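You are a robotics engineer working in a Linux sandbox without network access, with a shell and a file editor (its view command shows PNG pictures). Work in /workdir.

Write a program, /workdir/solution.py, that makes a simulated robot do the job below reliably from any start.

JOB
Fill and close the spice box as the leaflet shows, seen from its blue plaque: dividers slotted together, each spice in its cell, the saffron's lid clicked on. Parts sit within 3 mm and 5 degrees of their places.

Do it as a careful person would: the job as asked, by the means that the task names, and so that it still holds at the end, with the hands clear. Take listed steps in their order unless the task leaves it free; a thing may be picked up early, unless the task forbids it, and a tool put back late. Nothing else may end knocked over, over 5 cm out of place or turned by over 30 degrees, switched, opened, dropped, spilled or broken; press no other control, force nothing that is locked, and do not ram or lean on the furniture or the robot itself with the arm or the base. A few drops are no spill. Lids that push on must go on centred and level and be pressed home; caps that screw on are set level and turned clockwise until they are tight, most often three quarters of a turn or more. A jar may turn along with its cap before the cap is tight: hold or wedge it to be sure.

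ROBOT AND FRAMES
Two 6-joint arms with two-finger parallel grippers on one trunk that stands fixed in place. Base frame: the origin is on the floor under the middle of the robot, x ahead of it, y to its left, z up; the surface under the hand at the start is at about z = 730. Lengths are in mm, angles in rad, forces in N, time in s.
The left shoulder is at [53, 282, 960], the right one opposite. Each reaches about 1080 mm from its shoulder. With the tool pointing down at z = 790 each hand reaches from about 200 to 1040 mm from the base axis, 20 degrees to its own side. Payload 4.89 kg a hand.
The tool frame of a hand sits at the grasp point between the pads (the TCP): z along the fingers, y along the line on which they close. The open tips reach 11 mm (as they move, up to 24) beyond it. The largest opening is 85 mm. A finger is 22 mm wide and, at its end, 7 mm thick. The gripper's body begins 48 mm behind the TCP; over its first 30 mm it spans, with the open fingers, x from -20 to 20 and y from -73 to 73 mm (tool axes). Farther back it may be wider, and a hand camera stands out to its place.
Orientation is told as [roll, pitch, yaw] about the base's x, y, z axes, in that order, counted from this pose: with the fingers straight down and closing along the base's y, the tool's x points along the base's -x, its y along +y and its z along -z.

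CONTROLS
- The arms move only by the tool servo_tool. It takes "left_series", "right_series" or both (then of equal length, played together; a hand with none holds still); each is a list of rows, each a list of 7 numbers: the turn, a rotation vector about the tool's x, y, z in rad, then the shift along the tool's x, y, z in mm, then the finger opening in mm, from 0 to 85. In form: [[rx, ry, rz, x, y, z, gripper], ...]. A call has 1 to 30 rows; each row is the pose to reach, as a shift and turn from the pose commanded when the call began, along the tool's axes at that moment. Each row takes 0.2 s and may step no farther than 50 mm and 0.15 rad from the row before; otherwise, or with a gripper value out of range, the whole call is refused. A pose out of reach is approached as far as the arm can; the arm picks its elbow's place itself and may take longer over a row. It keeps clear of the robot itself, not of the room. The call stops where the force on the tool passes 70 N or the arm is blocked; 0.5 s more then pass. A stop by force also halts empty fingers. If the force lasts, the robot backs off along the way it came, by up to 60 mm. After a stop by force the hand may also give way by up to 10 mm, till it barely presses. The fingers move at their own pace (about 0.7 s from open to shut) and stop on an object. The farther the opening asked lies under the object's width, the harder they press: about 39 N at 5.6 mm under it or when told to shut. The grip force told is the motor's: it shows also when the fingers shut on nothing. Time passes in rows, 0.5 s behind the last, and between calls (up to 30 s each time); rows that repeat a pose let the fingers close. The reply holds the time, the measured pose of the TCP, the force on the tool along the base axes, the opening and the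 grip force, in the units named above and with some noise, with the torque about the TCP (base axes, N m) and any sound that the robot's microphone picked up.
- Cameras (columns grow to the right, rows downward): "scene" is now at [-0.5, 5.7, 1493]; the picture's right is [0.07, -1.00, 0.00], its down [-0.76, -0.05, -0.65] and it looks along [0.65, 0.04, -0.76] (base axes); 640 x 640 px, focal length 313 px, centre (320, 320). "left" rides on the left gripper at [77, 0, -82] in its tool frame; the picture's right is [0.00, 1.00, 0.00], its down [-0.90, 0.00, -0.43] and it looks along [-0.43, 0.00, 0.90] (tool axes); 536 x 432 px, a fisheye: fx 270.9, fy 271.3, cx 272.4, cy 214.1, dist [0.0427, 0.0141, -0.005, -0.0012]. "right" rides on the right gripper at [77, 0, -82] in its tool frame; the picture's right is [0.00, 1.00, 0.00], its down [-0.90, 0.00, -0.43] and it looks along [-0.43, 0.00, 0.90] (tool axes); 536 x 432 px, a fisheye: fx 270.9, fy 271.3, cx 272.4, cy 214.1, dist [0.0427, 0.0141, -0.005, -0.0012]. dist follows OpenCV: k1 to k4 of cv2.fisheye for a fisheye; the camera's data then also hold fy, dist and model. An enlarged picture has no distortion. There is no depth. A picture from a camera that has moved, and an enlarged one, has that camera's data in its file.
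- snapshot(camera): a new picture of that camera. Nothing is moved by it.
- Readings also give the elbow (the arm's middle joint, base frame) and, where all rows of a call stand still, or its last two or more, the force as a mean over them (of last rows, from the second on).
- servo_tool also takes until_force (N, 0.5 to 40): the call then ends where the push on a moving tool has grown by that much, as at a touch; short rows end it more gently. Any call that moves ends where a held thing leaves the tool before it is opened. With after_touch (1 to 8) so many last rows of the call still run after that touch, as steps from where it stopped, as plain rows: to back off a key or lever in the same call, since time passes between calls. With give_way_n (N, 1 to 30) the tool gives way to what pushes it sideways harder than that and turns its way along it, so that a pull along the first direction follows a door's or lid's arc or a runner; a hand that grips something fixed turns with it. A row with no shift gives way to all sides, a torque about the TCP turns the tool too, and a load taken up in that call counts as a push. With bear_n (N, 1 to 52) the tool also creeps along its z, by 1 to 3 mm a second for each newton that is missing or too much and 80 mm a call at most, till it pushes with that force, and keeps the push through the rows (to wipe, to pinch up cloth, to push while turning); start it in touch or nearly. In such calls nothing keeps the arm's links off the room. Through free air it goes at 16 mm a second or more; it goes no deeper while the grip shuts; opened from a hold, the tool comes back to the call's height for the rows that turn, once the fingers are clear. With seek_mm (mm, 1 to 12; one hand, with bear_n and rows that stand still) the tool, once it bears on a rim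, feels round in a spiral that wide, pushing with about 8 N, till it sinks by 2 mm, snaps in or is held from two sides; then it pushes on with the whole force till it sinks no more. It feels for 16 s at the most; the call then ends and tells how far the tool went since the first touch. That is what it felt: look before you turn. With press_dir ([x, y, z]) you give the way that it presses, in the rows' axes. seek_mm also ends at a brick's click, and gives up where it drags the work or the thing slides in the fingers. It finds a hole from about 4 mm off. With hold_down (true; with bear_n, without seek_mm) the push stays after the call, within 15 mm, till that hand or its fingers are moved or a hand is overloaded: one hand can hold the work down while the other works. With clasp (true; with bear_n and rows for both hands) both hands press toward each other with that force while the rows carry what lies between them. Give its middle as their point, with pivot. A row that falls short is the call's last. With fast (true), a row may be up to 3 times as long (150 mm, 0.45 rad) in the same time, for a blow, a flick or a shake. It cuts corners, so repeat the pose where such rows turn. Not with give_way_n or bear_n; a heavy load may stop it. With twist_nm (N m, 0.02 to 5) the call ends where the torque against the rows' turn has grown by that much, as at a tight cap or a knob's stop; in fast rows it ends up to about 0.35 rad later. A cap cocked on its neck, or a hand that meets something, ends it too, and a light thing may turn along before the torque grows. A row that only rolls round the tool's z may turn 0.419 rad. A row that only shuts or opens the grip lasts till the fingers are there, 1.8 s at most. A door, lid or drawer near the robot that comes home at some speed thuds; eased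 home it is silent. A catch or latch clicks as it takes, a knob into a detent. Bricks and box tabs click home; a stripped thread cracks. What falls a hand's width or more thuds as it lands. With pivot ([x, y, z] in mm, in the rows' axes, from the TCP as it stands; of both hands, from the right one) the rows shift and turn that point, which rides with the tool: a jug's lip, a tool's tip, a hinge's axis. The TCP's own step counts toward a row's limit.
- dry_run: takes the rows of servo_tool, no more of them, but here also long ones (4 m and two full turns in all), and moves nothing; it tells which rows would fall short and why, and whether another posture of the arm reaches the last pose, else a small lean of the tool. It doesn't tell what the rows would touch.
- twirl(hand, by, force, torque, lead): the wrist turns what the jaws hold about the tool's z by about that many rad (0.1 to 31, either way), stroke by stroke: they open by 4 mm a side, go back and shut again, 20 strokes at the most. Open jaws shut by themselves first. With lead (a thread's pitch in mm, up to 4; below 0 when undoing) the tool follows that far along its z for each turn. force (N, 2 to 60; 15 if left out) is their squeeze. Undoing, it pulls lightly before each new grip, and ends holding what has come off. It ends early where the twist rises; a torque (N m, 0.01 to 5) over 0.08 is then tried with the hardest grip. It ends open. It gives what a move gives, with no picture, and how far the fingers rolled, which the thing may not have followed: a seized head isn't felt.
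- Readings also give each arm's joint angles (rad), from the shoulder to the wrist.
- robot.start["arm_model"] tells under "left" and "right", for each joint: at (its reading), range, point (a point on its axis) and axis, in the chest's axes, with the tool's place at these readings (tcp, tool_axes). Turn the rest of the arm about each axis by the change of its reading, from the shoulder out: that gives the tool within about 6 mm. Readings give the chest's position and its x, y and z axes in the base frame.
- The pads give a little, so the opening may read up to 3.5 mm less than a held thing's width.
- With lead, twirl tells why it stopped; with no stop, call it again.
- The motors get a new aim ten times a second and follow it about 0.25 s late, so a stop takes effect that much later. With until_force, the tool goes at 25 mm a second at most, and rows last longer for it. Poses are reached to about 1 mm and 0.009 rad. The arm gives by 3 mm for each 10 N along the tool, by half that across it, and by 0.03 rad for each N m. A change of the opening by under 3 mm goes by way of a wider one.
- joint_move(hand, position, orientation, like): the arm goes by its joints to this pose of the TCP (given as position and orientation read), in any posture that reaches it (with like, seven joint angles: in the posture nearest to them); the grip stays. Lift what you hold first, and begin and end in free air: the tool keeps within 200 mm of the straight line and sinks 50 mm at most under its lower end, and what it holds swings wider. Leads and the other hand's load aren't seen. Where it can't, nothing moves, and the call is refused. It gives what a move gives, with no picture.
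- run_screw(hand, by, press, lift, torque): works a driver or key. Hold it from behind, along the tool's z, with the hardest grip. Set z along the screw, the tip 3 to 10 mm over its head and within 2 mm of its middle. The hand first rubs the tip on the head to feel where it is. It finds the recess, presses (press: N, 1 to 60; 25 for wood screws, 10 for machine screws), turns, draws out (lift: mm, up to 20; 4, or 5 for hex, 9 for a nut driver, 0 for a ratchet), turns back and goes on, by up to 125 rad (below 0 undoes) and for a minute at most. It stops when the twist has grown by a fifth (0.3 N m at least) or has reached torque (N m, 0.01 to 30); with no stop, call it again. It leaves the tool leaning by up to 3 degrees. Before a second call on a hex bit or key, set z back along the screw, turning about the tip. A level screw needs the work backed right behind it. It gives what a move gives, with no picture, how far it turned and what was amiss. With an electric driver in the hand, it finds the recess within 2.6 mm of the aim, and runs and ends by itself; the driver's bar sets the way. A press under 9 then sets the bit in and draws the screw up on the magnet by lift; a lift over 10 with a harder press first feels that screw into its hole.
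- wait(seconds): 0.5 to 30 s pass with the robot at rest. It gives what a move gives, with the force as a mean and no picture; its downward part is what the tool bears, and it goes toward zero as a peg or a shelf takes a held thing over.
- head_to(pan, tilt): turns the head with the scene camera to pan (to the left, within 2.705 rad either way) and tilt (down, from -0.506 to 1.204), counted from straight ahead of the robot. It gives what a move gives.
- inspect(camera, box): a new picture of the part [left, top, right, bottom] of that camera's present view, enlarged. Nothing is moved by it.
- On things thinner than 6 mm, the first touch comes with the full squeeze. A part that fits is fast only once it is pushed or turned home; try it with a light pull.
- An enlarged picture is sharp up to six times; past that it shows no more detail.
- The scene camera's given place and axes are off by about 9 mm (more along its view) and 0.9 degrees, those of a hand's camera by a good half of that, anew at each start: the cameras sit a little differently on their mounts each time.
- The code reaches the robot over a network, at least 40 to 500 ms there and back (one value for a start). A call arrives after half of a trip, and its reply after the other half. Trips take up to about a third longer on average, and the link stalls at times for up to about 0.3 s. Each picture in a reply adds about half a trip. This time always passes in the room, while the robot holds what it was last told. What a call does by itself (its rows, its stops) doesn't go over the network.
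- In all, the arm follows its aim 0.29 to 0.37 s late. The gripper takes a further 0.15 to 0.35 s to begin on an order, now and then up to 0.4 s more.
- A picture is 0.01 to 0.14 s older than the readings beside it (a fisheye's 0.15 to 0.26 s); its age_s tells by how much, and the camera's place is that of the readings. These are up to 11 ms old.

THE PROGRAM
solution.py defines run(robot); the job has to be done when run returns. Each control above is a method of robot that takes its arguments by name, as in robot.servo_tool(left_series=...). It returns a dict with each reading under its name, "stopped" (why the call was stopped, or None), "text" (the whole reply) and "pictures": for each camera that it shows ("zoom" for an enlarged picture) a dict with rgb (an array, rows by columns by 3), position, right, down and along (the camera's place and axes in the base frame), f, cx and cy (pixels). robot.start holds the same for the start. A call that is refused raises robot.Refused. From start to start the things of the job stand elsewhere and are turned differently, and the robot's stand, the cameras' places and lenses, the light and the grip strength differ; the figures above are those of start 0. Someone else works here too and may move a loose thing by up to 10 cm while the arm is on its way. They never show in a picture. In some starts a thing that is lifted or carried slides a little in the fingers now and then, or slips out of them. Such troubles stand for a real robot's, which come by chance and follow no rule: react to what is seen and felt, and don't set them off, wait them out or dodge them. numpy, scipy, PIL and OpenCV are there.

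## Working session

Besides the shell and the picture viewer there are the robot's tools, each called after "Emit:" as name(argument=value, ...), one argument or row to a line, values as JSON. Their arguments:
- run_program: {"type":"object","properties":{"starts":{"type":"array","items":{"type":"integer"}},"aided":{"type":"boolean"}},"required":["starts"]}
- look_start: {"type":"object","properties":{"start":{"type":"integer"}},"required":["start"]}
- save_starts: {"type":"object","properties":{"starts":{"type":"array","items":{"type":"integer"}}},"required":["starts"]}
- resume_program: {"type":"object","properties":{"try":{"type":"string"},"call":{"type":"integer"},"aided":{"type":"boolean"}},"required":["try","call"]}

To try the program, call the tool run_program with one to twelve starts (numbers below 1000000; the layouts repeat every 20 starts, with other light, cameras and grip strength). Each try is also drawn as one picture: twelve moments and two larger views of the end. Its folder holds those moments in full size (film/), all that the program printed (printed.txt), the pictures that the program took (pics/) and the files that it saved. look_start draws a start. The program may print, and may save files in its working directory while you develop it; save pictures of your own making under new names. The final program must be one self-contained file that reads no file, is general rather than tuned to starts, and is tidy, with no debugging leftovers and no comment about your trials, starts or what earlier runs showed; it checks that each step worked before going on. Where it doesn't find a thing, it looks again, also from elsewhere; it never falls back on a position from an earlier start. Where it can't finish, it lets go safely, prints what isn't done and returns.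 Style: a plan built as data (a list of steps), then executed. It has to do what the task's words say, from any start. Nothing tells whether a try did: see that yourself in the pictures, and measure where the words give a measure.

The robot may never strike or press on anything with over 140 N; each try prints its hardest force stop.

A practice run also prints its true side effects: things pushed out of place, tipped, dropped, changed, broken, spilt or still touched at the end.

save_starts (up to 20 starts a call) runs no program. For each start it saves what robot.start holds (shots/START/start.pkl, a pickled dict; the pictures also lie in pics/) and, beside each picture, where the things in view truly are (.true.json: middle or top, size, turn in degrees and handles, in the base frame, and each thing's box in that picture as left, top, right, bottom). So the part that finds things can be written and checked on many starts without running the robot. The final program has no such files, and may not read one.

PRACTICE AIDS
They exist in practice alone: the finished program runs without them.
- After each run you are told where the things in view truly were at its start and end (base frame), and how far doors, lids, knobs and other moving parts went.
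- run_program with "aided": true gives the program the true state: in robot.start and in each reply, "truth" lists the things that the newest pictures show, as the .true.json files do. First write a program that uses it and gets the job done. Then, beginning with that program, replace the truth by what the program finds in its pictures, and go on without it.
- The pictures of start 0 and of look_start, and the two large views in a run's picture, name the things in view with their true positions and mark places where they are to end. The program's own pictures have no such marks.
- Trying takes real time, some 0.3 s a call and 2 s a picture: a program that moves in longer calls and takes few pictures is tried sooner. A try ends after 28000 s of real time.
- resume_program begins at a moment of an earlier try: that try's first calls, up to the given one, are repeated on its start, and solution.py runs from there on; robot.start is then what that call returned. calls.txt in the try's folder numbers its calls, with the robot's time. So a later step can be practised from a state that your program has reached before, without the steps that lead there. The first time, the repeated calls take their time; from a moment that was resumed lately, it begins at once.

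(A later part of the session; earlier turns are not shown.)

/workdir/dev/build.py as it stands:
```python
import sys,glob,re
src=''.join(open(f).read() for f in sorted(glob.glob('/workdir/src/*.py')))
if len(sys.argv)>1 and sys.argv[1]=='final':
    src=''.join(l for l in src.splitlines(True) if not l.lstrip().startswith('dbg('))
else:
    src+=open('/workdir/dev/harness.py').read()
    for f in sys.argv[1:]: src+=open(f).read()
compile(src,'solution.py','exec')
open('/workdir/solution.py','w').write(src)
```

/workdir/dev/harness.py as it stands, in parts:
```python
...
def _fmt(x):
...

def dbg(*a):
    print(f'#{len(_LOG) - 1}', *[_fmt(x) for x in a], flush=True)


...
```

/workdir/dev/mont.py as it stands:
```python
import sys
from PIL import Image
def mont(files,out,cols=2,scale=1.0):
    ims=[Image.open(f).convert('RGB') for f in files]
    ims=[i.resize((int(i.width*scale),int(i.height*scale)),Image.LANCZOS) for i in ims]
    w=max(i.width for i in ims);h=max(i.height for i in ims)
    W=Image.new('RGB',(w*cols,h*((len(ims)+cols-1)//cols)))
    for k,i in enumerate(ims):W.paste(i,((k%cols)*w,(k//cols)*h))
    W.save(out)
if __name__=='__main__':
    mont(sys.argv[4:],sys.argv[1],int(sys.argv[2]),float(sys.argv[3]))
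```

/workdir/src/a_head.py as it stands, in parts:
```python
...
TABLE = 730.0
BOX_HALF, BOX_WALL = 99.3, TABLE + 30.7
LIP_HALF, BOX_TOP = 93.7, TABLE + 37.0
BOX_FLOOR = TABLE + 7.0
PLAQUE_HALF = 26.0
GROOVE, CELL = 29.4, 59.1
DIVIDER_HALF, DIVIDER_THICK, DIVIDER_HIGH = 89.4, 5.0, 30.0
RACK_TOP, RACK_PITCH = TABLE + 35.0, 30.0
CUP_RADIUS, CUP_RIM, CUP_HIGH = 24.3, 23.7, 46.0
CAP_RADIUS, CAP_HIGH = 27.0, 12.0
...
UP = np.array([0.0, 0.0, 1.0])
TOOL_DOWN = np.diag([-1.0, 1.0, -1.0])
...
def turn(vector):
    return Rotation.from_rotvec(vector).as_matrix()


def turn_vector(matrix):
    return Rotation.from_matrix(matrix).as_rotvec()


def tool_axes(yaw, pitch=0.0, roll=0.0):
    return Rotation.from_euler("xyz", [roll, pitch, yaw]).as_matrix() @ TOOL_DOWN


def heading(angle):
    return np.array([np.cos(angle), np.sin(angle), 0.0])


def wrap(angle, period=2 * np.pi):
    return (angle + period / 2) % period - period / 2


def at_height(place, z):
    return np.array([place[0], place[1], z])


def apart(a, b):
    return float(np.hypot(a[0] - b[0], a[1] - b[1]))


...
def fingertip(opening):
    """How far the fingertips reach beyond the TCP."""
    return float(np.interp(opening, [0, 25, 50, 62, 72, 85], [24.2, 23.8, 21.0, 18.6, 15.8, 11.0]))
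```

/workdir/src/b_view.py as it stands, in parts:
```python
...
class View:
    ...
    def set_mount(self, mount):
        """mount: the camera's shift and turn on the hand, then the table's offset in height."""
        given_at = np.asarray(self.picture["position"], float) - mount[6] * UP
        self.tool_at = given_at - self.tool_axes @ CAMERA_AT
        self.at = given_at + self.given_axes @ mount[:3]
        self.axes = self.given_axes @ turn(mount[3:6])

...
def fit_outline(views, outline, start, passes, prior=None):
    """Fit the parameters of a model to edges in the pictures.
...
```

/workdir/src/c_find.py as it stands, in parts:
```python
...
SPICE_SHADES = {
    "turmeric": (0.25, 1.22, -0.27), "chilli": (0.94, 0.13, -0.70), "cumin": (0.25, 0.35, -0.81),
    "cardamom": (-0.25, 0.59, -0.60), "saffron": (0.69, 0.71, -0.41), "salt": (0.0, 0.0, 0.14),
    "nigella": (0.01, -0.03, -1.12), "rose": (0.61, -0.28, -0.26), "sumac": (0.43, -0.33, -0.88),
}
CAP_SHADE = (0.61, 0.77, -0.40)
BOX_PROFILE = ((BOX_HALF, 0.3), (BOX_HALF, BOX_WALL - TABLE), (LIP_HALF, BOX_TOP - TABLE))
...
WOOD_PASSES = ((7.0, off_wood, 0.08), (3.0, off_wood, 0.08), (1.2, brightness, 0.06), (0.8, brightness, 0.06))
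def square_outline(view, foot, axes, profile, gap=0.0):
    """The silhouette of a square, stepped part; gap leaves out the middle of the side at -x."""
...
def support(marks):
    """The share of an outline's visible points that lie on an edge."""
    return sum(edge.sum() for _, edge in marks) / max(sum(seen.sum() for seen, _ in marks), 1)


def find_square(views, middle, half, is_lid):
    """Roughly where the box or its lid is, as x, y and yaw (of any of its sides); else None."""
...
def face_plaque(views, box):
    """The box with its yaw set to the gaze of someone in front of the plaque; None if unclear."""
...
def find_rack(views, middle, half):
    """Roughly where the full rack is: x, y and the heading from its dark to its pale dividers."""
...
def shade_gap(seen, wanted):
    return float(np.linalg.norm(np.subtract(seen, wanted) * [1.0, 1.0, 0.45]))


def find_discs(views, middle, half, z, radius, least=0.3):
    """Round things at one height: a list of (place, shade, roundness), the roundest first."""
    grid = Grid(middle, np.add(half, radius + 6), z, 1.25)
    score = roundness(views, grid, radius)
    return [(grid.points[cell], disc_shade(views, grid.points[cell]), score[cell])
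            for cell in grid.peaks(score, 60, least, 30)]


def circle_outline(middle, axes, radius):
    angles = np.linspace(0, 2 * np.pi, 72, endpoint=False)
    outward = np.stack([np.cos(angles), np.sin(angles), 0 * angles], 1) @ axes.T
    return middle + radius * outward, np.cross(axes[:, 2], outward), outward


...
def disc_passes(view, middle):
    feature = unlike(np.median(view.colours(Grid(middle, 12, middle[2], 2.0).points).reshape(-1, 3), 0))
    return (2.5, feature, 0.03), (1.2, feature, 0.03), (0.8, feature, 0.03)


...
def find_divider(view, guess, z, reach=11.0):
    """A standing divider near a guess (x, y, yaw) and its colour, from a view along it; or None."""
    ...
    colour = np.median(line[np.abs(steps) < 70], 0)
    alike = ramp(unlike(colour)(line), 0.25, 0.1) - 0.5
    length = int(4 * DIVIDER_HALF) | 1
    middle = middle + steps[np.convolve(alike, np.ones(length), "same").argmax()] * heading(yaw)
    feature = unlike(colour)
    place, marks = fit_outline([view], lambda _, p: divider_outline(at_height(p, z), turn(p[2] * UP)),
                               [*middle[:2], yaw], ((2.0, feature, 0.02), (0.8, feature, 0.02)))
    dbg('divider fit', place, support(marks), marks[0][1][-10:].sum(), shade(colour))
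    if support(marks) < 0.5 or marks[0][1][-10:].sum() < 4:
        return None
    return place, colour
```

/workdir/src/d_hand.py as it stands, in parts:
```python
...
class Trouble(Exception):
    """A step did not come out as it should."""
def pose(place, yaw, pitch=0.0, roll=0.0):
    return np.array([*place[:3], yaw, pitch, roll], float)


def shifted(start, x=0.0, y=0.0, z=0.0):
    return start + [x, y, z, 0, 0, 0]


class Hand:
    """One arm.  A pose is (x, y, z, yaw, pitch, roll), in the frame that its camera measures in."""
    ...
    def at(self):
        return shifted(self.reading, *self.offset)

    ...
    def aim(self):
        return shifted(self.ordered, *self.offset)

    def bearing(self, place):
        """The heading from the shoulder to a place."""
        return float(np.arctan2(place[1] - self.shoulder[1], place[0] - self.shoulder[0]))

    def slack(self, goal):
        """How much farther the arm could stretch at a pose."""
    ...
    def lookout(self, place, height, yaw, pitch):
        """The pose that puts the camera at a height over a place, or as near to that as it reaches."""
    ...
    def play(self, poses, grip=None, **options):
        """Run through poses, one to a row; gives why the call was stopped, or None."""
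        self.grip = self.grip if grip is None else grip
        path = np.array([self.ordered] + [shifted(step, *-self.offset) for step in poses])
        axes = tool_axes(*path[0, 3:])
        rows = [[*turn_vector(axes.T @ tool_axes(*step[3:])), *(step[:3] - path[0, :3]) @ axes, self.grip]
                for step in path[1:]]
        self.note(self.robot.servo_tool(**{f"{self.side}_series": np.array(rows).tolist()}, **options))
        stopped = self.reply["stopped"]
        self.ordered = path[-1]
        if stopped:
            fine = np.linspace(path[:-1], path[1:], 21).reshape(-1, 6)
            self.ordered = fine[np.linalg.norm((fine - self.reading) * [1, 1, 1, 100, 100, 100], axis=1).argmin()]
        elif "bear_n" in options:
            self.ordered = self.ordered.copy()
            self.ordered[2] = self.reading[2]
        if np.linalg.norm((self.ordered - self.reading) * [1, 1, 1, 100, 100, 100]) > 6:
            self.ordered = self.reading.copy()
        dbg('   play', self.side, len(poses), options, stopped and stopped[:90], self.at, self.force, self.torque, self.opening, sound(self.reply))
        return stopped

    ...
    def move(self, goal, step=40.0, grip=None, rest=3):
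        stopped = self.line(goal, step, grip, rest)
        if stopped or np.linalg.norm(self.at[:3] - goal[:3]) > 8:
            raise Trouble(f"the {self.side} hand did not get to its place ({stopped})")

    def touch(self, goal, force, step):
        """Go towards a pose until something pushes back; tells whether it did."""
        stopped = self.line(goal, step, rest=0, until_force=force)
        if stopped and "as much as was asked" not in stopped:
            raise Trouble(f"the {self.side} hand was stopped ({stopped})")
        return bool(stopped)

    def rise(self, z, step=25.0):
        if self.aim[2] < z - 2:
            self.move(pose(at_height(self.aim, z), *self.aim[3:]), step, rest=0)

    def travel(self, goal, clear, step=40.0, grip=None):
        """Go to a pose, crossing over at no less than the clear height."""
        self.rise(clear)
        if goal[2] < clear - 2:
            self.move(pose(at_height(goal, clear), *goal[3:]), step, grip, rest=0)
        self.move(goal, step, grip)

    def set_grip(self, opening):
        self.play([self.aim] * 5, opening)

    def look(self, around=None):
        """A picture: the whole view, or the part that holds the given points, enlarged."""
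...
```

```bash
cd /workdir && ls -la runs/010_start0 runs/010_start22 | head -40; find / -name "log.pkl" 2>/dev/null | head; ls runs/010_start0/pics | grep png | tr '\n' ' '; ls -la runs/007_start21/survey.pkl; tail -5 solution.py
```

```text
runs/010_start0:
total 1108
drwxr-xr-x  4 agent agent    4096 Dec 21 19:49 .
drwxr-xr-x 26 agent agent    4096 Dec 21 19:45 ..
-rw-r--r--  1 agent agent    2294 Jan  1  1970 calls.txt
drwxr-xr-x  2 agent agent    4096 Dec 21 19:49 film
-rw-r--r--  1 agent agent 1061338 Jan  1  1970 film.png
drwxr-xr-x  2 agent agent    4096 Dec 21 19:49 pics
-rw-r--r--  1 agent agent   11459 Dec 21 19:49 printed.txt
-rw-r--r--  1 agent agent   36505 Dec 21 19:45 solution.py

runs/010_start22:
total 1164
drwxr-xr-x  4 agent agent    4096 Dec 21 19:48 .
drwxr-xr-x 26 agent agent    4096 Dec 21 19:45 ..
-rw-r--r--  1 agent agent    1396 Jan  1  1970 calls.txt
drwxr-xr-x  2 agent agent    4096 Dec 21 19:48 film
-rw-r--r--  1 agent agent 1125135 Jan  1  1970 film.png
drwxr-xr-x  2 agent agent    4096 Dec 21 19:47 pics
-rw-r--r--  1 agent agent    7532 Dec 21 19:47 printed.txt
-rw-r--r--  1 agent agent   36505 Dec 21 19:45 solution.py
000_left.png 000_right.png 000_scene.png 004_left.png 006_left.png 009_left.png 012_left.png 015_left.png 017_left.png 020_left.png 023_left.png 027_left.png 030_zoom.png 032_zoom.png 037_left.png 040_zoom.png 042_left.png 044_zoom.png 046_zoom.png 057_left.png 060_zoom.png 062_zoom.png 067_left.png 070_zoom.png 072_left.png 073_zoom.png 076_zoom.png 085_left.png 087_zoom.png 089_zoom.png 094_left.png 096_zoom.png 099_left.png 100_zoom.png 102_zoom.png 111_left.png 113_zoom.png 115_zoom.png 120_left.png 122_zoom.png 125_left.png 126_zoom.png 128_zoom.png 137_left.png -rw-r--r-- 1 agent agent 4186912 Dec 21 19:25 runs/007_start21/survey.pkl
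    try:
        _run(_Rec(robot))
    finally:
        if not getattr(robot, 'replay', False):
            _pickle.dump(_LOG, open('log.pkl', 'wb'))
```

```bash
cd /workdir && python3 - <<'E'
p='dev/harness.py';s=open(p).read()
s=s.replace("if not getattr(robot, 'replay', False):","if type(robot).__name__ != 'Replay':")
s=s.replace("""def dbg(*a):
    print(f'#{len(_LOG) - 1}', *[_fmt(x) for x in a], flush=True)
""","""_OUT = []


def dbg(*a):
    line = ' '.join([f'#{len(_LOG) - 1}', *[_fmt(x) for x in a]])
    _OUT.append(line)
    if globals().get('_ECHO'):
        print(line)
""")
s=s.replace("""            _pickle.dump(_LOG, open('log.pkl', 'wb'))""","""            _pickle.dump(_LOG, open('log.pkl', 'wb'))
            open('dbg.txt', 'w').write('\\n'.join(_OUT) + '\\n')""")
open(p,'w').write(s)
E
cd runs/010_start0/pics && python3 /workdir/dev/mont.py /workdir/tmp/m.png 3 0.9 115_zoom.png 120_left.png 122_zoom.png 125_left.png 126_zoom.png 128_zoom.png
```

```text
(no output)
```

View /workdir/tmp/m.png

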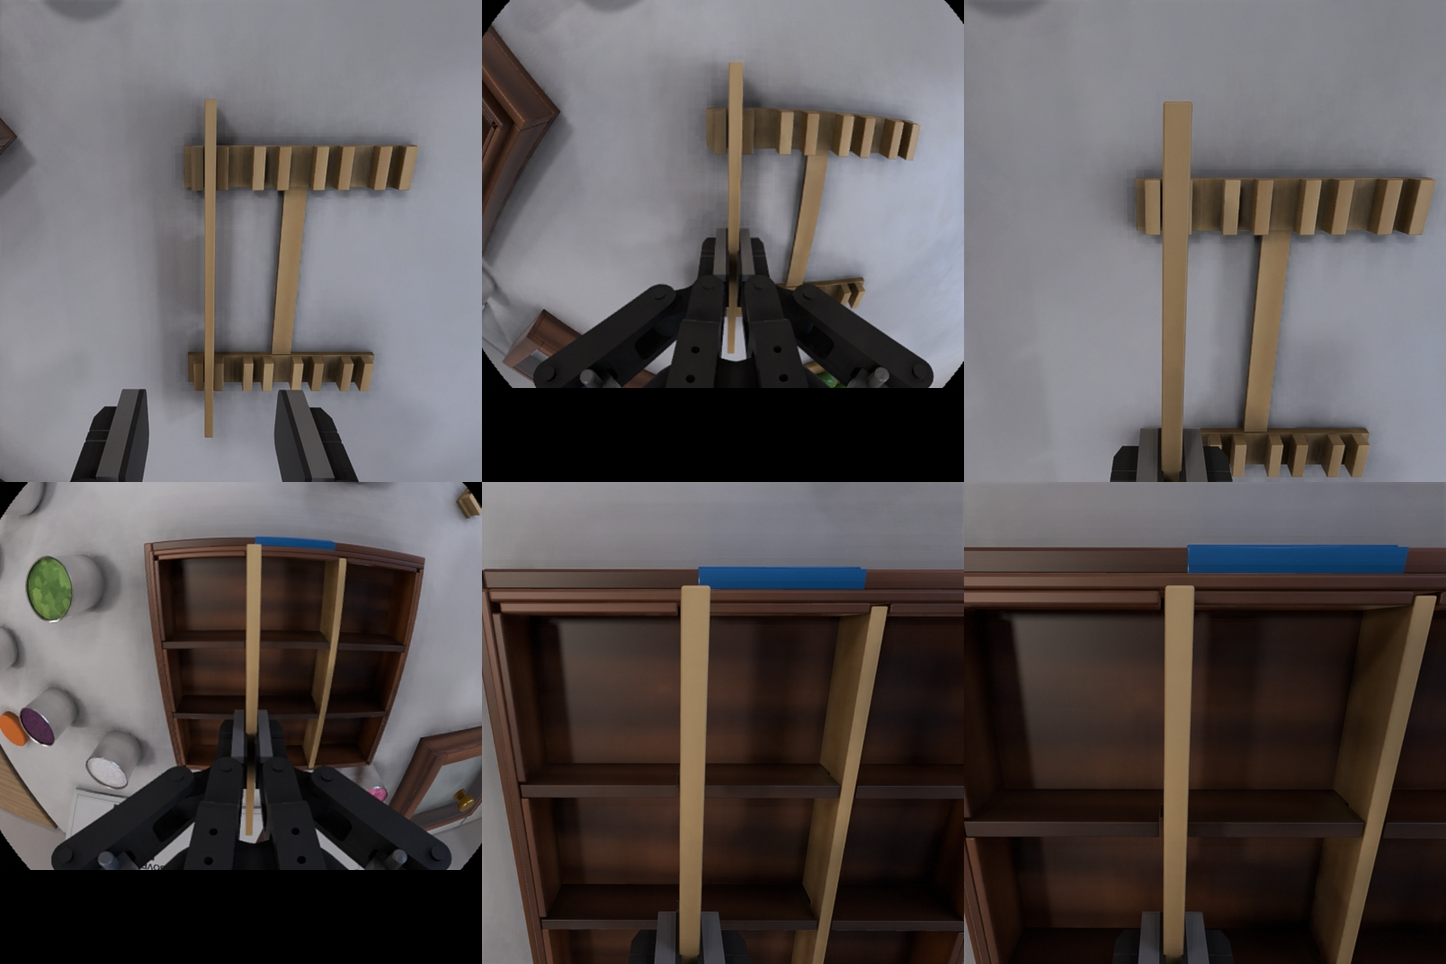

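```bash
cd /workdir && cat > src/e_job.py <<'E'
# ---------------------------------------------------------------- the job

CLEAR = TABLE + 130.0
PARKED = {"left": pose((470, 470, 1060), 0.0), "right": pose((470, -450, 1060), 0.0)}
SURVEY = {"left": ((450, 290), (620, 290), (790, 290)), "right": ((400, -90), (590, -90), (780, -200))}
CALIBRATION_VIEWS = (  # the camera's shift ahead and its height over the box, the tool's yaw and pitch
    (0, 260, 0.0, 0.3), (0, 230, 1.45, 0.3), (0, 300, 0.7, 0.0), (-130, 250, 0.0, -0.2),
    (0, 190, -0.6, 0.2), (0, 230, -1.45, 0.3))


class Job:
    def __init__(self, robot):
        self.left, self.right = Hand(robot, "left"), Hand(robot, "right")
        self.busy = self.right
        self.box = self.rack = self.lid = None
        self.discs = {}

    def use(self, hand):
        if hand is not self.busy:
            park(self.busy)
        self.busy = hand
        return hand

    def cell(self, ahead, left, z):
        return at_height(self.box, z) + turn(self.box[2] * UP) @ [ahead, left, 0.0]


def park(hand):
    hand.travel(PARKED[hand.side], TABLE + 250, grip=85.0)


def scan(hand, spots, height=TABLE + 400):
    views = []
    for spot in spots:
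        hand.travel(hand.lookout(spot, height, 0.0, 0.15), CLEAR, grip=85.0)
        views.append(hand.look())
    return views


def calibrate(job, hand):
    views = []
    for ahead, height, yaw, pitch in CALIBRATION_VIEWS:
        hand.travel(hand.lookout(job.box + [ahead, 0, 0], BOX_WALL + height, yaw, pitch), CLEAR, grip=85.0)
        views.append(hand.look())
        if len(views) == 1:
            job.box = find_square(views, job.box, 60, False)

    def outline(view, values):
        view.set_mount(values[3:])
        return square_outline(view, at_height(values, TABLE), turn(values[2] * UP), BOX_PROFILE, gap)

    spread = np.array([6, 6, 6, 0.012, 0.012, 0.012, 3])
    gap = 0.0
    values, _ = fit_outline(views, outline, [*job.box, *hand.mount], ((15.0, off_wood, 0.08),) + WOOD_PASSES[:2],
                            lambda values: values[3:] / spread)
    values[:3] = face_plaque(views, values[:3])
    gap = PLAQUE_HALF + 8
    values, marks = fit_outline(views, outline, values, WOOD_PASSES[2:], lambda values: 0.3 * values[3:] / spread)
    dbg('calibrate', hand.side, values, [round(support([m]), 2) for m in marks])
    hand.offset = hand.offset + (hand.mount[6] - values[9]) * UP
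    job.box, hand.mount = values[:3], values[3:]


def set_up(job):
    hand = job.use(job.left)
    views = scan(hand, SURVEY["left"])
    job.box = find_square(views, (620, 90), (250, 200), False)
    job.lid = find_square(views, (820, 330), (200, 200), True)
    job.rack = find_rack(views, (570, 340), (220, 200))
    dbg('survey', job.box, job.lid, job.rack)
    calibrate(job, hand)
    for view in views:
        view.set_mount(hand.mount)
    hand = job.use(job.right)
    calibrate(job, hand)
    views += scan(hand, SURVEY["right"])
    found = find_discs(views, (630, -85), (400, 390), TABLE + CUP_HIGH, CUP_RIM)
    for name, wanted in SPICE_SHADES.items():
        job.discs[name] = [place for place, seen, _ in found if shade_gap(seen, wanted) < 0.25]
    found = find_discs(views, (630, -85), (400, 390), TABLE + CAP_HIGH, CAP_RADIUS)
    job.discs["cap"] = [place for place, seen, _ in found if shade_gap(seen, CAP_SHADE) < 0.25]
    for name in job.discs: dbg('discs', name, job.discs[name][:3])


def sight_box(job, view):
    box, marks = fit_outline([view], box_outline, job.box, WOOD_PASSES)
    dbg('box', box, support(marks), marks[0][1].sum())
    job.box = box


def in_tool(hand, place, axes):
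    tool = tool_axes(*hand.at[3:])
    return (place - hand.at[:3]) @ tool, tool.T @ axes


def tool_for(place, axes, held, near_yaw):
    """The tool's pose that brings a held thing to a place and turn."""
    tool = axes @ held[1].T
    roll, pitch, yaw = Rotation.from_matrix(tool @ TOOL_DOWN).as_euler("xyz")
    return pose(place - tool @ held[0], near_yaw + wrap(yaw - near_yaw), pitch, roll)


def work_in(hand, goal, free, size, swing=0.006):
    """Lower a held thing to its goal; it meets nothing down to free mm above that."""
    hand.move(shifted(goal, z=free + 3), 10)
    hand.settle(shifted(goal, z=free + 3))
    base = hand.aim
    for attempt in range(5):
        if attempt == 0 or hand.at[2] < goal[2] + free - 3:
            def down(z, force, step):
                return hand.aim[2] > goal[2] + z and hand.touch(pose(at_height(base, goal[2] + z), *base[3:]), force, step)
            down(free - 4, 3, 1) or down(3, 4, 2) or down(-3, 4, 1)
        dbg('depth', hand.at[2] - goal[2], 'off', hand.at - goal)
        if hand.at[2] < goal[2] + 1.5:
            return
        level = pose(at_height(base, hand.aim[2]), *base[3:])
        radius = size * (1 + 0.5 * attempt)
        rows = [level + [*(radius * heading(k * np.pi / 3))[:2], 0, swing * np.sin(k * 0.7), 0, 0] for k in range(12)]
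        hand.play(rows + [level] * 2, bear_n=3)
    raise Trouble("it does not go in")


def fit_divider(job, slot, across):
    hand = job.use(job.left)
    guess = np.array([*(at_height(job.rack, 0) + (slot - 1.5) * RACK_PITCH * heading(job.rack[2]))[:2],
                      wrap(job.rack[2] + np.pi / 2, np.pi)])
    for height in (TABLE + 150, TABLE + 130):
        hand.travel(pose(at_height(guess, height), guess[2]), CLEAR, grip=40.0)
        view = hand.look(at_height(guess, RACK_TOP) + np.outer([-115, 115], heading(guess[2])))
        guess, colour = find_divider(view, guess, RACK_TOP)
    top = at_height(guess, RACK_TOP)
    hand.move(pose(top + 32 * UP, guess[2]), grip=18.0)
    hand.touch(pose(top + 4 * UP, guess[2]), 6, 5)
    hand.set_grip(0.0)
    view = hand.look()
    held = in_tool(hand, top, turn(guess[2] * UP))
    dbg('held', held[0], turn_vector(held[1] @ TOOL_DOWN))
    hand.move(pose(at_height(top, TABLE + 110), guess[2]), 15)
    axis = job.box[2] + (np.pi / 2 if slot < 2 else 0.0)
    yaw = wrap(axis, np.pi)

    def goal(z):
        axis = job.box[2] + (np.pi / 2 if slot < 2 else 0.0)
        place = at_height(job.box, z) + across * GROOVE * heading(axis + np.pi / 2)
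        return tool_for(place, turn((yaw + wrap(axis - yaw, np.pi)) * UP), held, yaw)

    hand.move(goal(TABLE + 106), 25)
    sight_box(job, hand.look())
    work_in(hand, goal(BOX_TOP), DIVIDER_HIGH, 0.6)
    hand.set_grip(14.0)
    hand.rise(CLEAR)
    hand.look()


def sight_disc(view, guess, radius, wanted):
    for place, seen, score in find_discs([view], guess, 25, guess[2], radius):
        dbg('disc', place, seen, score)
        if shade_gap(seen, wanted) < 0.25:
            fitted, marks = fit_outline([view], lambda _, p: circle_outline(at_height(p, guess[2]), np.eye(3), p[2]),
                                        [*place[:2], radius], disc_passes(view, place))
            dbg('disc fit', fitted, support(marks), marks[0][0].sum())
            if abs(fitted[2] - radius) < 1.3:
                return at_height(fitted, guess[2])
    return None


def choose_grip(job, place, target, reach):
    others = [places[0] for places in job.discs.values() if places and apart(places[0], place) > 40]
    options = []
    for hand in (job.left, job.right):
        for lean in (0.0, -0.1, -0.2, -0.3):
            ends = [yaw for yaw in wrap(job.box[2] + np.pi / 4 + np.arange(4) * np.pi / 2)
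                    if hand.slack(pose(at_height(target, CLEAR), yaw, lean)) > 15 and abs(yaw - hand.bearing(target)) < 1.7]
            for yaw in np.arange(-1.5, 1.51, 0.15):
                if ends and hand.slack(pose(at_height(place, CLEAR), yaw, lean)) > 15:
                    fingers = place + np.outer([-reach, -30, 30, reach], heading(yaw + np.pi / 2))
                    room = min([apart(finger, other) - 25 for finger in fingers for other in others] + [25])
                    end = min(ends, key=lambda end: abs(end - yaw))
                    options.append((room + 60 * lean - 3 * abs(yaw) + 3 * (hand is job.busy), hand, yaw, end, lean))
    return max(options, key=lambda option: option[0])[1:]


def pick_disc(job, name, target, radius, wanted, depth, reach):
    for guess in job.discs[name]:
        hand, yaw, end, lean = choose_grip(job, guess, target, reach)
        dbg('pick', name, guess, hand.side, yaw, end, lean)
        job.use(hand)
        hand.travel(pose(at_height(guess, TABLE + 100), yaw, lean), CLEAR, grip=85.0)
        top = sight_disc(hand.look(), guess, radius, wanted)
        if top is not None:
            break
    else:
        raise Trouble("not found")
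    width = 2 * radius + 1
    goal = pose(top - depth * UP - fingertip(width) * tool_axes(yaw, lean)[:, 2], yaw, lean)
    hand.move(shifted(goal, z=TABLE + CUP_HIGH - top[2] + depth + 8), 20, grip=width + 12)
    hand.settle(shifted(goal, z=TABLE + CUP_HIGH - top[2] + depth + 8))
    hand.touch(pose(at_height(hand.aim, goal[2]), *hand.aim[3:]), 4, 4)
    hand.set_grip(0.0)
    hand.look()
    held = in_tool(hand, top, turn(yaw * UP))
    held[0][1] = 0.0
    dbg('held', held[0], turn_vector(held[1] @ TOOL_DOWN))
    hand.rise(CLEAR, 15)
    job.discs[name] = []
    return hand, held, end


def fit_cup(job, name, ahead, left):
    def target():
        return job.cell(ahead * CELL, left * CELL, BOX_FLOOR + CUP_HIGH)

    hand, held, yaw = pick_disc(job, name, target(), CUP_RIM, SPICE_SHADES[name], 13, 45)
    hand.move(pose(at_height(target(), CLEAR), yaw, hand.aim[4]), 25)
    sight_box(job, hand.look())
    work_in(hand, tool_for(target(), turn(yaw * UP), held, yaw), 46, 1.5, 0.0)
    hand.set_grip(60.0)
    hand.rise(CLEAR - 20)
    sight_disc(hand.look(), target(), CUP_RIM, SPICE_SHADES[name])


def fit_cap(job):
    hand, held, yaw = pick_disc(job, "cap", job.cell(0, 0, BOX_TOP), CAP_RADIUS, CAP_SHADE, 9, 70)
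    cup = job.cell(0, 0, BOX_FLOOR + CUP_HIGH)
    hand.move(pose(at_height(cup, CLEAR) - 60 * heading(yaw) * -1, yaw, hand.aim[4]), 25)
    view = hand.look()
    sight_box(job, view)
    cup = sight_disc(view, job.cell(0, 0, BOX_FLOOR + CUP_HIGH), CUP_RIM, SPICE_SHADES["saffron"])
    goal = tool_for(cup, turn(yaw * UP), held, yaw)
    hand.move(shifted(goal, z=40), 20)
    hand.move(shifted(goal, z=16), 10)
    hand.settle(shifted(goal, z=16))
    hand.look()
    for force in (3, 5, 5, 5, 8, 8):
        hand.touch(pose(at_height(hand.aim, goal[2] - 12), *hand.aim[3:]), force, 1)
        dbg('cap', hand.at - goal, hand.reply["text"])
    hand.look()
    hand.set_grip(66.0)
    hand.rise(CLEAR - 30)
    hand.look()
    hand.set_grip(0.0)
    hand.move(pose(cup + (24.2 + 15) * UP, yaw), 15)
    for force in (3, 10, 10, 10):
        hand.touch(pose(at_height(hand.aim, cup[2] + 10), *hand.aim[3:]), force, 1)
        dbg('press', hand.at[2] - 24.2 - cup[2], hand.reply["text"])
    hand.rise(CLEAR)
    hand.set_grip(85.0)
    hand.look()


def fit_lid(job):
    hand = job.use(job.left)
    hand.travel(hand.lookout(job.box, BOX_WALL + 230, 0.0, 0.25), CLEAR, grip=85.0)
    sight_box(job, hand.look())
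    views = []
    for height, yaw, pitch in ((260, 0.0, 0.25), (200, wrap(job.lid[2], np.pi / 2), 0.0)):
        hand.travel(hand.lookout(job.lid, BOX_WALL + height, yaw, pitch), CLEAR, grip=85.0)
        views.append(hand.look())
        if len(views) == 1:
            job.lid = find_square(views, job.lid, 110, True)
    job.lid, marks = fit_outline(views, lid_outline, job.lid, WOOD_PASSES)
    dbg('lid', job.lid, support(marks))
    yaw = wrap(job.lid[2], np.pi / 2)
    hand.travel(pose(at_height(job.lid, TABLE + 95), yaw), CLEAR, grip=45.0)
    hand.look()
    hand.settle(pose(at_height(job.lid, TABLE + 95), yaw))
    hand.touch(pose(at_height(hand.aim, TABLE + 66), *hand.aim[3:]), 4, 3)
    hand.set_grip(0.0)
    hand.look()
    held = in_tool(hand, at_height(job.lid, TABLE), turn(yaw * UP))
    held[0][1] = 0.0
    hand.rise(TABLE + 150, 15)
    hand.look()
    yaw = wrap(job.box[2], np.pi / 2)
    goal = tool_for(at_height(job.box, BOX_WALL), turn(yaw * UP), held, yaw)
    hand.move(pose(at_height(goal, TABLE + 150), yaw), 20)
    hand.look()
    work_in(hand, goal, 7, 1.0)
    hand.look()
    hand.set_grip(45.0)
    hand.rise(TABLE + 170)
    hand.travel(hand.lookout(job.box, BOX_WALL + 260, 0.0, 0.25), CLEAR, grip=85.0)
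    hand.look()
    park(hand)


def run(robot):
    job = Job(robot)
    set_up(job)
    for slot, across in enumerate((1, -1, 1, -1)):
        fit_divider(job, slot, across)
    for name, ahead, left in (("sumac", 1, -1), ("rose", 1, 0), ("nigella", 1, 1), ("salt", 0, -1), ("saffron", 0, 0),
                              ("cardamom", 0, 1), ("cumin", -1, -1), ("chilli", -1, 0), ("turmeric", -1, 1)):
        fit_cup(job, name, ahead, left)
    fit_cap(job)
    fit_lid(job)
E
python3 - <<'E'
p='/workdir/src/d_hand.py';s=open(p).read()
s=s.replace('''    def touch(self''','''    def settle(self, goal):
        """Take out the small error that a move leaves."""
        for _ in range(4):
            error = goal - self.at
            if np.abs(error * [1, 1, 0.3, 90, 60, 60]).max() < 0.35:
                break
            self.play([self.aim + 0.8 * error] * 3)

    def touch(self''')
s=s.replace("stopped and stopped[:90]","stopped and (stopped[:17] + ' touch' if 'as much as' in stopped else stopped)")
open(p,'w').write(s)
p='/workdir/src/c_find.py';s=open(p).read()
s=s.replace("if support(marks) < 0.5 or marks[0][1][-10:].sum() < 4:","if support(marks) < 0.5 or marks[0][1][-10:].sum() < 2:")
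open(p,'w').write(s)
E
python3 dev/build.py
```

```text
(no output)
```

Emit:
run_program(
  starts=[0,21,22,23],
  aided=true,
)

```text
start 0: the program crashed; ended at 263 s after 118 calls; force stops 0; side effects: none; picture: runs/011_start0/film.png
truly, at the start (base frame, mm): spice box middle [619.0, 70.0, 748.0], turned -90.0 degrees; dark divider middle [423.0, 343.0, 750.0], turned -129.0 degrees; dark divider middle [447.0, 324.0, 750.0], turned -129.0 degrees; pale divider middle [470.0, 305.0, 750.0], turned -129.0 degrees; pale divider middle [494.0, 287.0, 750.0], turned -129.0 degrees; turmeric cup middle [597.0, -240.0, 753.0], turned 123.0 degrees; chilli cup middle [593.0, -316.0, 753.0], turned 83.0 degrees; cumin cup middle [446.0, -164.0, 753.0], turned 38.0 degrees; cardamom cup middle [544.0, -104.0, 753.0], turned -25.0 degrees; saffron cup middle [498.0, -242.0, 753.0], turned -6.0 degrees; salt cup middle [725.0, -104.0, 753.0], turned 179.0 degrees; nigella cup middle [445.0, 116.0, 753.0], turned 5.0 degrees; rose petal cup middle [766.0, 175.0, 753.0], turned -20.0 degrees; sumac cup middle [672.0, -174.0, 753.0], turned -5.0 degrees; spice box lid middle [810.0, 358.0, 761.0], turned -87.0 degrees; saffron cup lid middle [718.0, -289.0, 736.0], turned 111.0 degrees
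truly, at the end (base frame, mm): spice box middle [620.0, 67.0, 748.0], turned -90.0 degrees; dark divider middle [591.0, 67.0, 752.0], turned -90.0 degrees; dark divider middle [650.0, 67.0, 752.0], turned 90.0 degrees; pale divider middle [620.0, 96.0, 752.0], turned 180.0 degrees; pale divider middle [494.0, 288.0, 756.0], turned -130.0 degrees; turmeric cup middle [597.0, -240.0, 753.0], turned 123.0 degrees; chilli cup middle [593.0, -316.0, 753.0], turned 83.0 degrees; cumin cup middle [446.0, -164.0, 753.0], turned 38.0 degrees; cardamom cup middle [544.0, -104.0, 753.0], turned -25.0 degrees; saffron cup middle [498.0, -242.0, 753.0], turned -6.0 degrees; salt cup middle [725.0, -104.0, 753.0], turned 179.0 degrees; nigella cup middle [445.0, 116.0, 753.0], turned 5.0 degrees; rose petal cup middle [766.0, 175.0, 753.0], turned -20.0 degrees; sumac cup middle [672.0, -174.0, 753.0], turned -5.0 degrees; spice box lid middle [810.0, 358.0, 761.0], turned -87.0 degrees; saffron cup lid middle [718.0, -289.0, 736.0], turned 111.0 degrees
Traceback (most recent call last):
  File "solution.py", line 992, in run
    _run(_Rec(robot))
    ~~~~^^^^^^^^^^^^^
  File "solution.py", line 924, in run
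    fit_divider(job, slot, across)
    ~~~~~~~~~~~^^^^^^^^^^^^^^^^^^^
  File "solution.py", line 771, in fit_divider
    hand.move(pose(at_height(top, TABLE + 110), guess[2]), 15)
    ~~~~~~~~~^^^^^^^^^^^^^^^^^^^^^^^^^^^^^^^^^^^^^^^^^^^^^^^^^
  File "solution.py", line 578, in move
    raise Trouble(f"the {self.side} hand did not get to its place ({stopped})")
<run_path>.Trouble: the left hand did not get to its place (stopped in row 10 (left hand): the held thing left the tool; the commanded pose is now the measured one)

start 21: the program crashed; ended at 434 s after 229 calls; force stops 0; side effects: none; picture: runs/011_start21/film.png
truly, at the start (base frame, mm): spice box middle [658.0, 77.0, 748.0], turned -86.0 degrees; dark divider middle [601.0, 347.0, 750.0], turned -110.0 degrees; dark divider middle [629.0, 337.0, 750.0], turned -110.0 degrees; pale divider middle [657.0, 327.0, 750.0], turned -110.0 degrees; pale divider middle [686.0, 316.0, 750.0], turned -110.0 degrees; turmeric cup middle [490.0, -159.0, 753.0], turned 152.0 degrees; chilli cup middle [813.0, -126.0, 753.0], turned 100.0 degrees; cumin cup middle [728.0, -263.0, 753.0], turned -58.0 degrees; cardamom cup middle [630.0, -217.0, 753.0], turned 111.0 degrees; saffron cup middle [626.0, -93.0, 753.0], turned 96.0 degrees; salt cup middle [478.0, -68.0, 753.0], turned 153.0 degrees; nigella cup middle [497.0, 122.0, 753.0], turned -89.0 degrees; rose petal cup middle [421.0, -246.0, 753.0], turned -179.0 degrees; sumac cup middle [716.0, -134.0, 753.0], turned -180.0 degrees; spice box lid middle [864.0, 354.0, 761.0], turned -10.0 degrees; saffron cup lid middle [825.0, 69.0, 736.0], turned -67.0 degrees
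truly, at the end (base frame, mm): spice box middle [657.0, 75.0, 748.0], turned -86.0 degrees; dark divider middle [629.0, 72.0, 752.0], turned 95.0 degrees; dark divider middle [687.0, 77.0, 752.0], turned 95.0 degrees; pale divider middle [656.0, 104.0, 752.0], turned -175.0 degrees; pale divider middle [660.0, 45.0, 752.0], turned -176.0 degrees; turmeric cup middle [490.0, -159.0, 753.0], turned 152.0 degrees; chilli cup middle [813.0, -126.0, 753.0], turned 100.0 degrees; cumin cup middle [728.0, -263.0, 753.0], turned -58.0 degrees; cardamom cup middle [630.0, -217.0, 753.0], turned 111.0 degrees; saffron cup middle [540.0, -100.0, 753.0], turned 93.0 degrees; salt cup middle [662.0, 15.0, 760.0], turned 121.0 degrees; nigella cup middle [712.0, 138.0, 760.0], turned -129.0 degrees; rose petal cup middle [718.0, 78.0, 760.0], turned 140.0 degrees; sumac cup middle [721.0, 21.0, 760.0], turned 139.0 degrees; spice box lid middle [864.0, 354.0, 761.0], turned -10.0 degrees; saffron cup lid middle [825.0, 69.0, 736.0], turned -67.0 degrees
Traceback (most recent call last):
  File "solution.py", line 992, in run
    _run(_Rec(robot))
    ~~~~^^^^^^^^^^^^^
  File "solution.py", line 927, in run
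    fit_cup(job, name, ahead, left)
    ~~~~~~~^^^^^^^^^^^^^^^^^^^^^^^^
  File "solution.py", line 846, in fit_cup
    hand, held, yaw = pick_disc(job, name, target(), CUP_RIM, SPICE_SHADES[name], 13, 45)
                      ~~~~~~~~~^^^^^^^^^^^^^^^^^^^^^^^^^^^^^^^^^^^^^^^^^^^^^^^^^^^^^^^^^^
  File "solution.py", line 826, in pick_disc
    raise Trouble("not found")
<run_path>.Trouble: not found

start 22: the program crashed; ended at 407 s after 193 calls; force stops 0; side effects: masala rose petal is still touched; picture: runs/011_start22/film.png
truly, at the start (base frame, mm): spice box middle [509.0, 26.0, 748.0], turned -119.0 degrees; dark divider middle [571.0, 335.0, 750.0], turned -106.0 degrees; dark divider middle [600.0, 327.0, 750.0], turned -106.0 degrees; pale divider middle [629.0, 318.0, 750.0], turned -106.0 degrees; pale divider middle [658.0, 310.0, 750.0], turned -106.0 degrees; turmeric cup middle [817.0, -175.0, 753.0], turned 34.0 degrees; chilli cup middle [777.0, -44.0, 753.0], turned 138.0 degrees; cumin cup middle [706.0, 68.0, 753.0], turned -34.0 degrees; cardamom cup middle [726.0, -129.0, 753.0], turned -1.0 degrees; saffron cup middle [786.0, 42.0, 753.0], turned 78.0 degrees; salt cup middle [629.0, -226.0, 753.0], turned -24.0 degrees; nigella cup middle [728.0, -199.0, 753.0], turned -13.0 degrees; rose petal cup middle [713.0, 169.0, 753.0], turned -144.0 degrees; sumac cup middle [441.0, -300.0, 753.0], turned -105.0 degrees; spice box lid middle [887.0, 358.0, 761.0], turned -81.0 degrees; saffron cup lid middle [835.0, 132.0, 736.0], turned -89.0 degrees
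truly, at the end (base frame, mm): spice box middle [508.0, 25.0, 748.0], turned -119.0 degrees; dark divider middle [483.0, 39.0, 752.0], turned -119.0 degrees; dark divider middle [535.0, 10.0, 752.0], turned -119.0 degrees; pale divider middle [524.0, 51.0, 752.0], turned 151.0 degrees; pale divider middle [495.0, -1.0, 752.0], turned 150.0 degrees; turmeric cup middle [817.0, -175.0, 753.0], turned 34.0 degrees; chilli cup middle [777.0, -44.0, 753.0], turned 138.0 degrees; cumin cup middle [706.0, 68.0, 753.0], turned -34.0 degrees; cardamom cup middle [726.0, -129.0, 753.0], turned -1.0 degrees; saffron cup middle [786.0, 42.0, 753.0], turned 78.0 degrees; salt cup middle [629.0, -226.0, 753.0], turned -24.0 degrees; nigella cup middle [728.0, -199.0, 753.0], turned -13.0 degrees; rose petal cup middle [561.0, -5.0, 760.0], turned -131.0 degrees; sumac cup middle [530.0, -54.0, 760.0], turned -89.0 degrees; spice box lid middle [887.0, 358.0, 761.0], turned -81.0 degrees; saffron cup lid middle [835.0, 132.0, 736.0], turned -89.0 degrees
Traceback (most recent call last):
  File "solution.py", line 992, in run
    _run(_Rec(robot))
    ~~~~^^^^^^^^^^^^^
  File "solution.py", line 927, in run
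    fit_cup(job, name, ahead, left)
    ~~~~~~~^^^^^^^^^^^^^^^^^^^^^^^^
  File "solution.py", line 849, in fit_cup
    work_in(hand, tool_for(target(), turn(yaw * UP), held, yaw), 46, 1.5, 0.0)
    ~~~~~~~^^^^^^^^^^^^^^^^^^^^^^^^^^^^^^^^^^^^^^^^^^^^^^^^^^^^^^^^^^^^^^^^^^^
  File "solution.py", line 753, in work_in
    raise Trouble("it does not go in")
<run_path>.Trouble: it does not go in

start 23: the program crashed; ended at 194 s after 88 calls; force stops 0; side effects: none; picture: runs/011_start23/film.png
truly, at the start (base frame, mm): spice box middle [574.0, -26.0, 748.0], turned -92.0 degrees; dark divider middle [442.0, 245.0, 750.0], turned -111.0 degrees; dark divider middle [470.0, 234.0, 750.0], turned -111.0 degrees; pale divider middle [498.0, 223.0, 750.0], turned -111.0 degrees; pale divider middle [526.0, 212.0, 750.0], turned -111.0 degrees; turmeric cup middle [407.0, -352.0, 753.0], turned 80.0 degrees; chilli cup middle [409.0, -140.0, 753.0], turned -13.0 degrees; cumin cup middle [689.0, -278.0, 753.0], turned 0.0 degrees; cardamom cup middle [405.0, -43.0, 753.0], turned 132.0 degrees; saffron cup middle [507.0, -397.0, 753.0], turned -72.0 degrees; salt cup middle [590.0, -216.0, 753.0], turned 71.0 degrees; nigella cup middle [511.0, -309.0, 753.0], turned -97.0 degrees; rose petal cup middle [706.0, -170.0, 753.0], turned -177.0 degrees; sumac cup middle [322.0, -149.0, 753.0], turned 160.0 degrees; spice box lid middle [728.0, 217.0, 761.0], turned -169.0 degrees; saffron cup lid middle [725.0, 30.0, 736.0], turned 80.0 degrees
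truly, at the end (base frame, mm): spice box middle [574.0, -26.0, 748.0], turned -92.0 degrees; dark divider middle [545.0, -26.0, 752.0], turned -92.0 degrees; dark divider middle [604.0, -28.0, 752.0], turned -92.0 degrees; pale divider middle [498.0, 223.0, 750.0], turned -111.0 degrees; pale divider middle [526.0, 213.0, 750.0], turned -111.0 degrees; turmeric cup middle [407.0, -352.0, 753.0], turned 80.0 degrees; chilli cup middle [409.0, -140.0, 753.0], turned -13.0 degrees; cumin cup middle [689.0, -278.0, 753.0], turned 0.0 degrees; cardamom cup middle [405.0, -43.0, 753.0], turned 132.0 degrees; saffron cup middle [507.0, -397.0, 753.0], turned -72.0 degrees; salt cup middle [590.0, -216.0, 753.0], turned 71.0 degrees; nigella cup middle [511.0, -309.0, 753.0], turned -97.0 degrees; rose petal cup middle [706.0, -170.0, 753.0], turned -177.0 degrees; sumac cup middle [322.0, -149.0, 753.0], turned 160.0 degrees; spice box lid middle [728.0, 217.0, 761.0], turned -169.0 degrees; saffron cup lid middle [725.0, 30.0, 736.0], turned 80.0 degrees
Traceback (most recent call last):
  File "solution.py", line 992, in run
    _run(_Rec(robot))
    ~~~~^^^^^^^^^^^^^
  File "solution.py", line 924, in run
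    fit_divider(job, slot, across)
    ~~~~~~~~~~~^^^^^^^^^^^^^^^^^^^
  File "solution.py", line 763, in fit_divider
    guess, colour = find_divider(view, guess, RACK_TOP)
    ^^^^^^^^^^^^^
TypeError: cannot unpack non-iterable NoneType object
```

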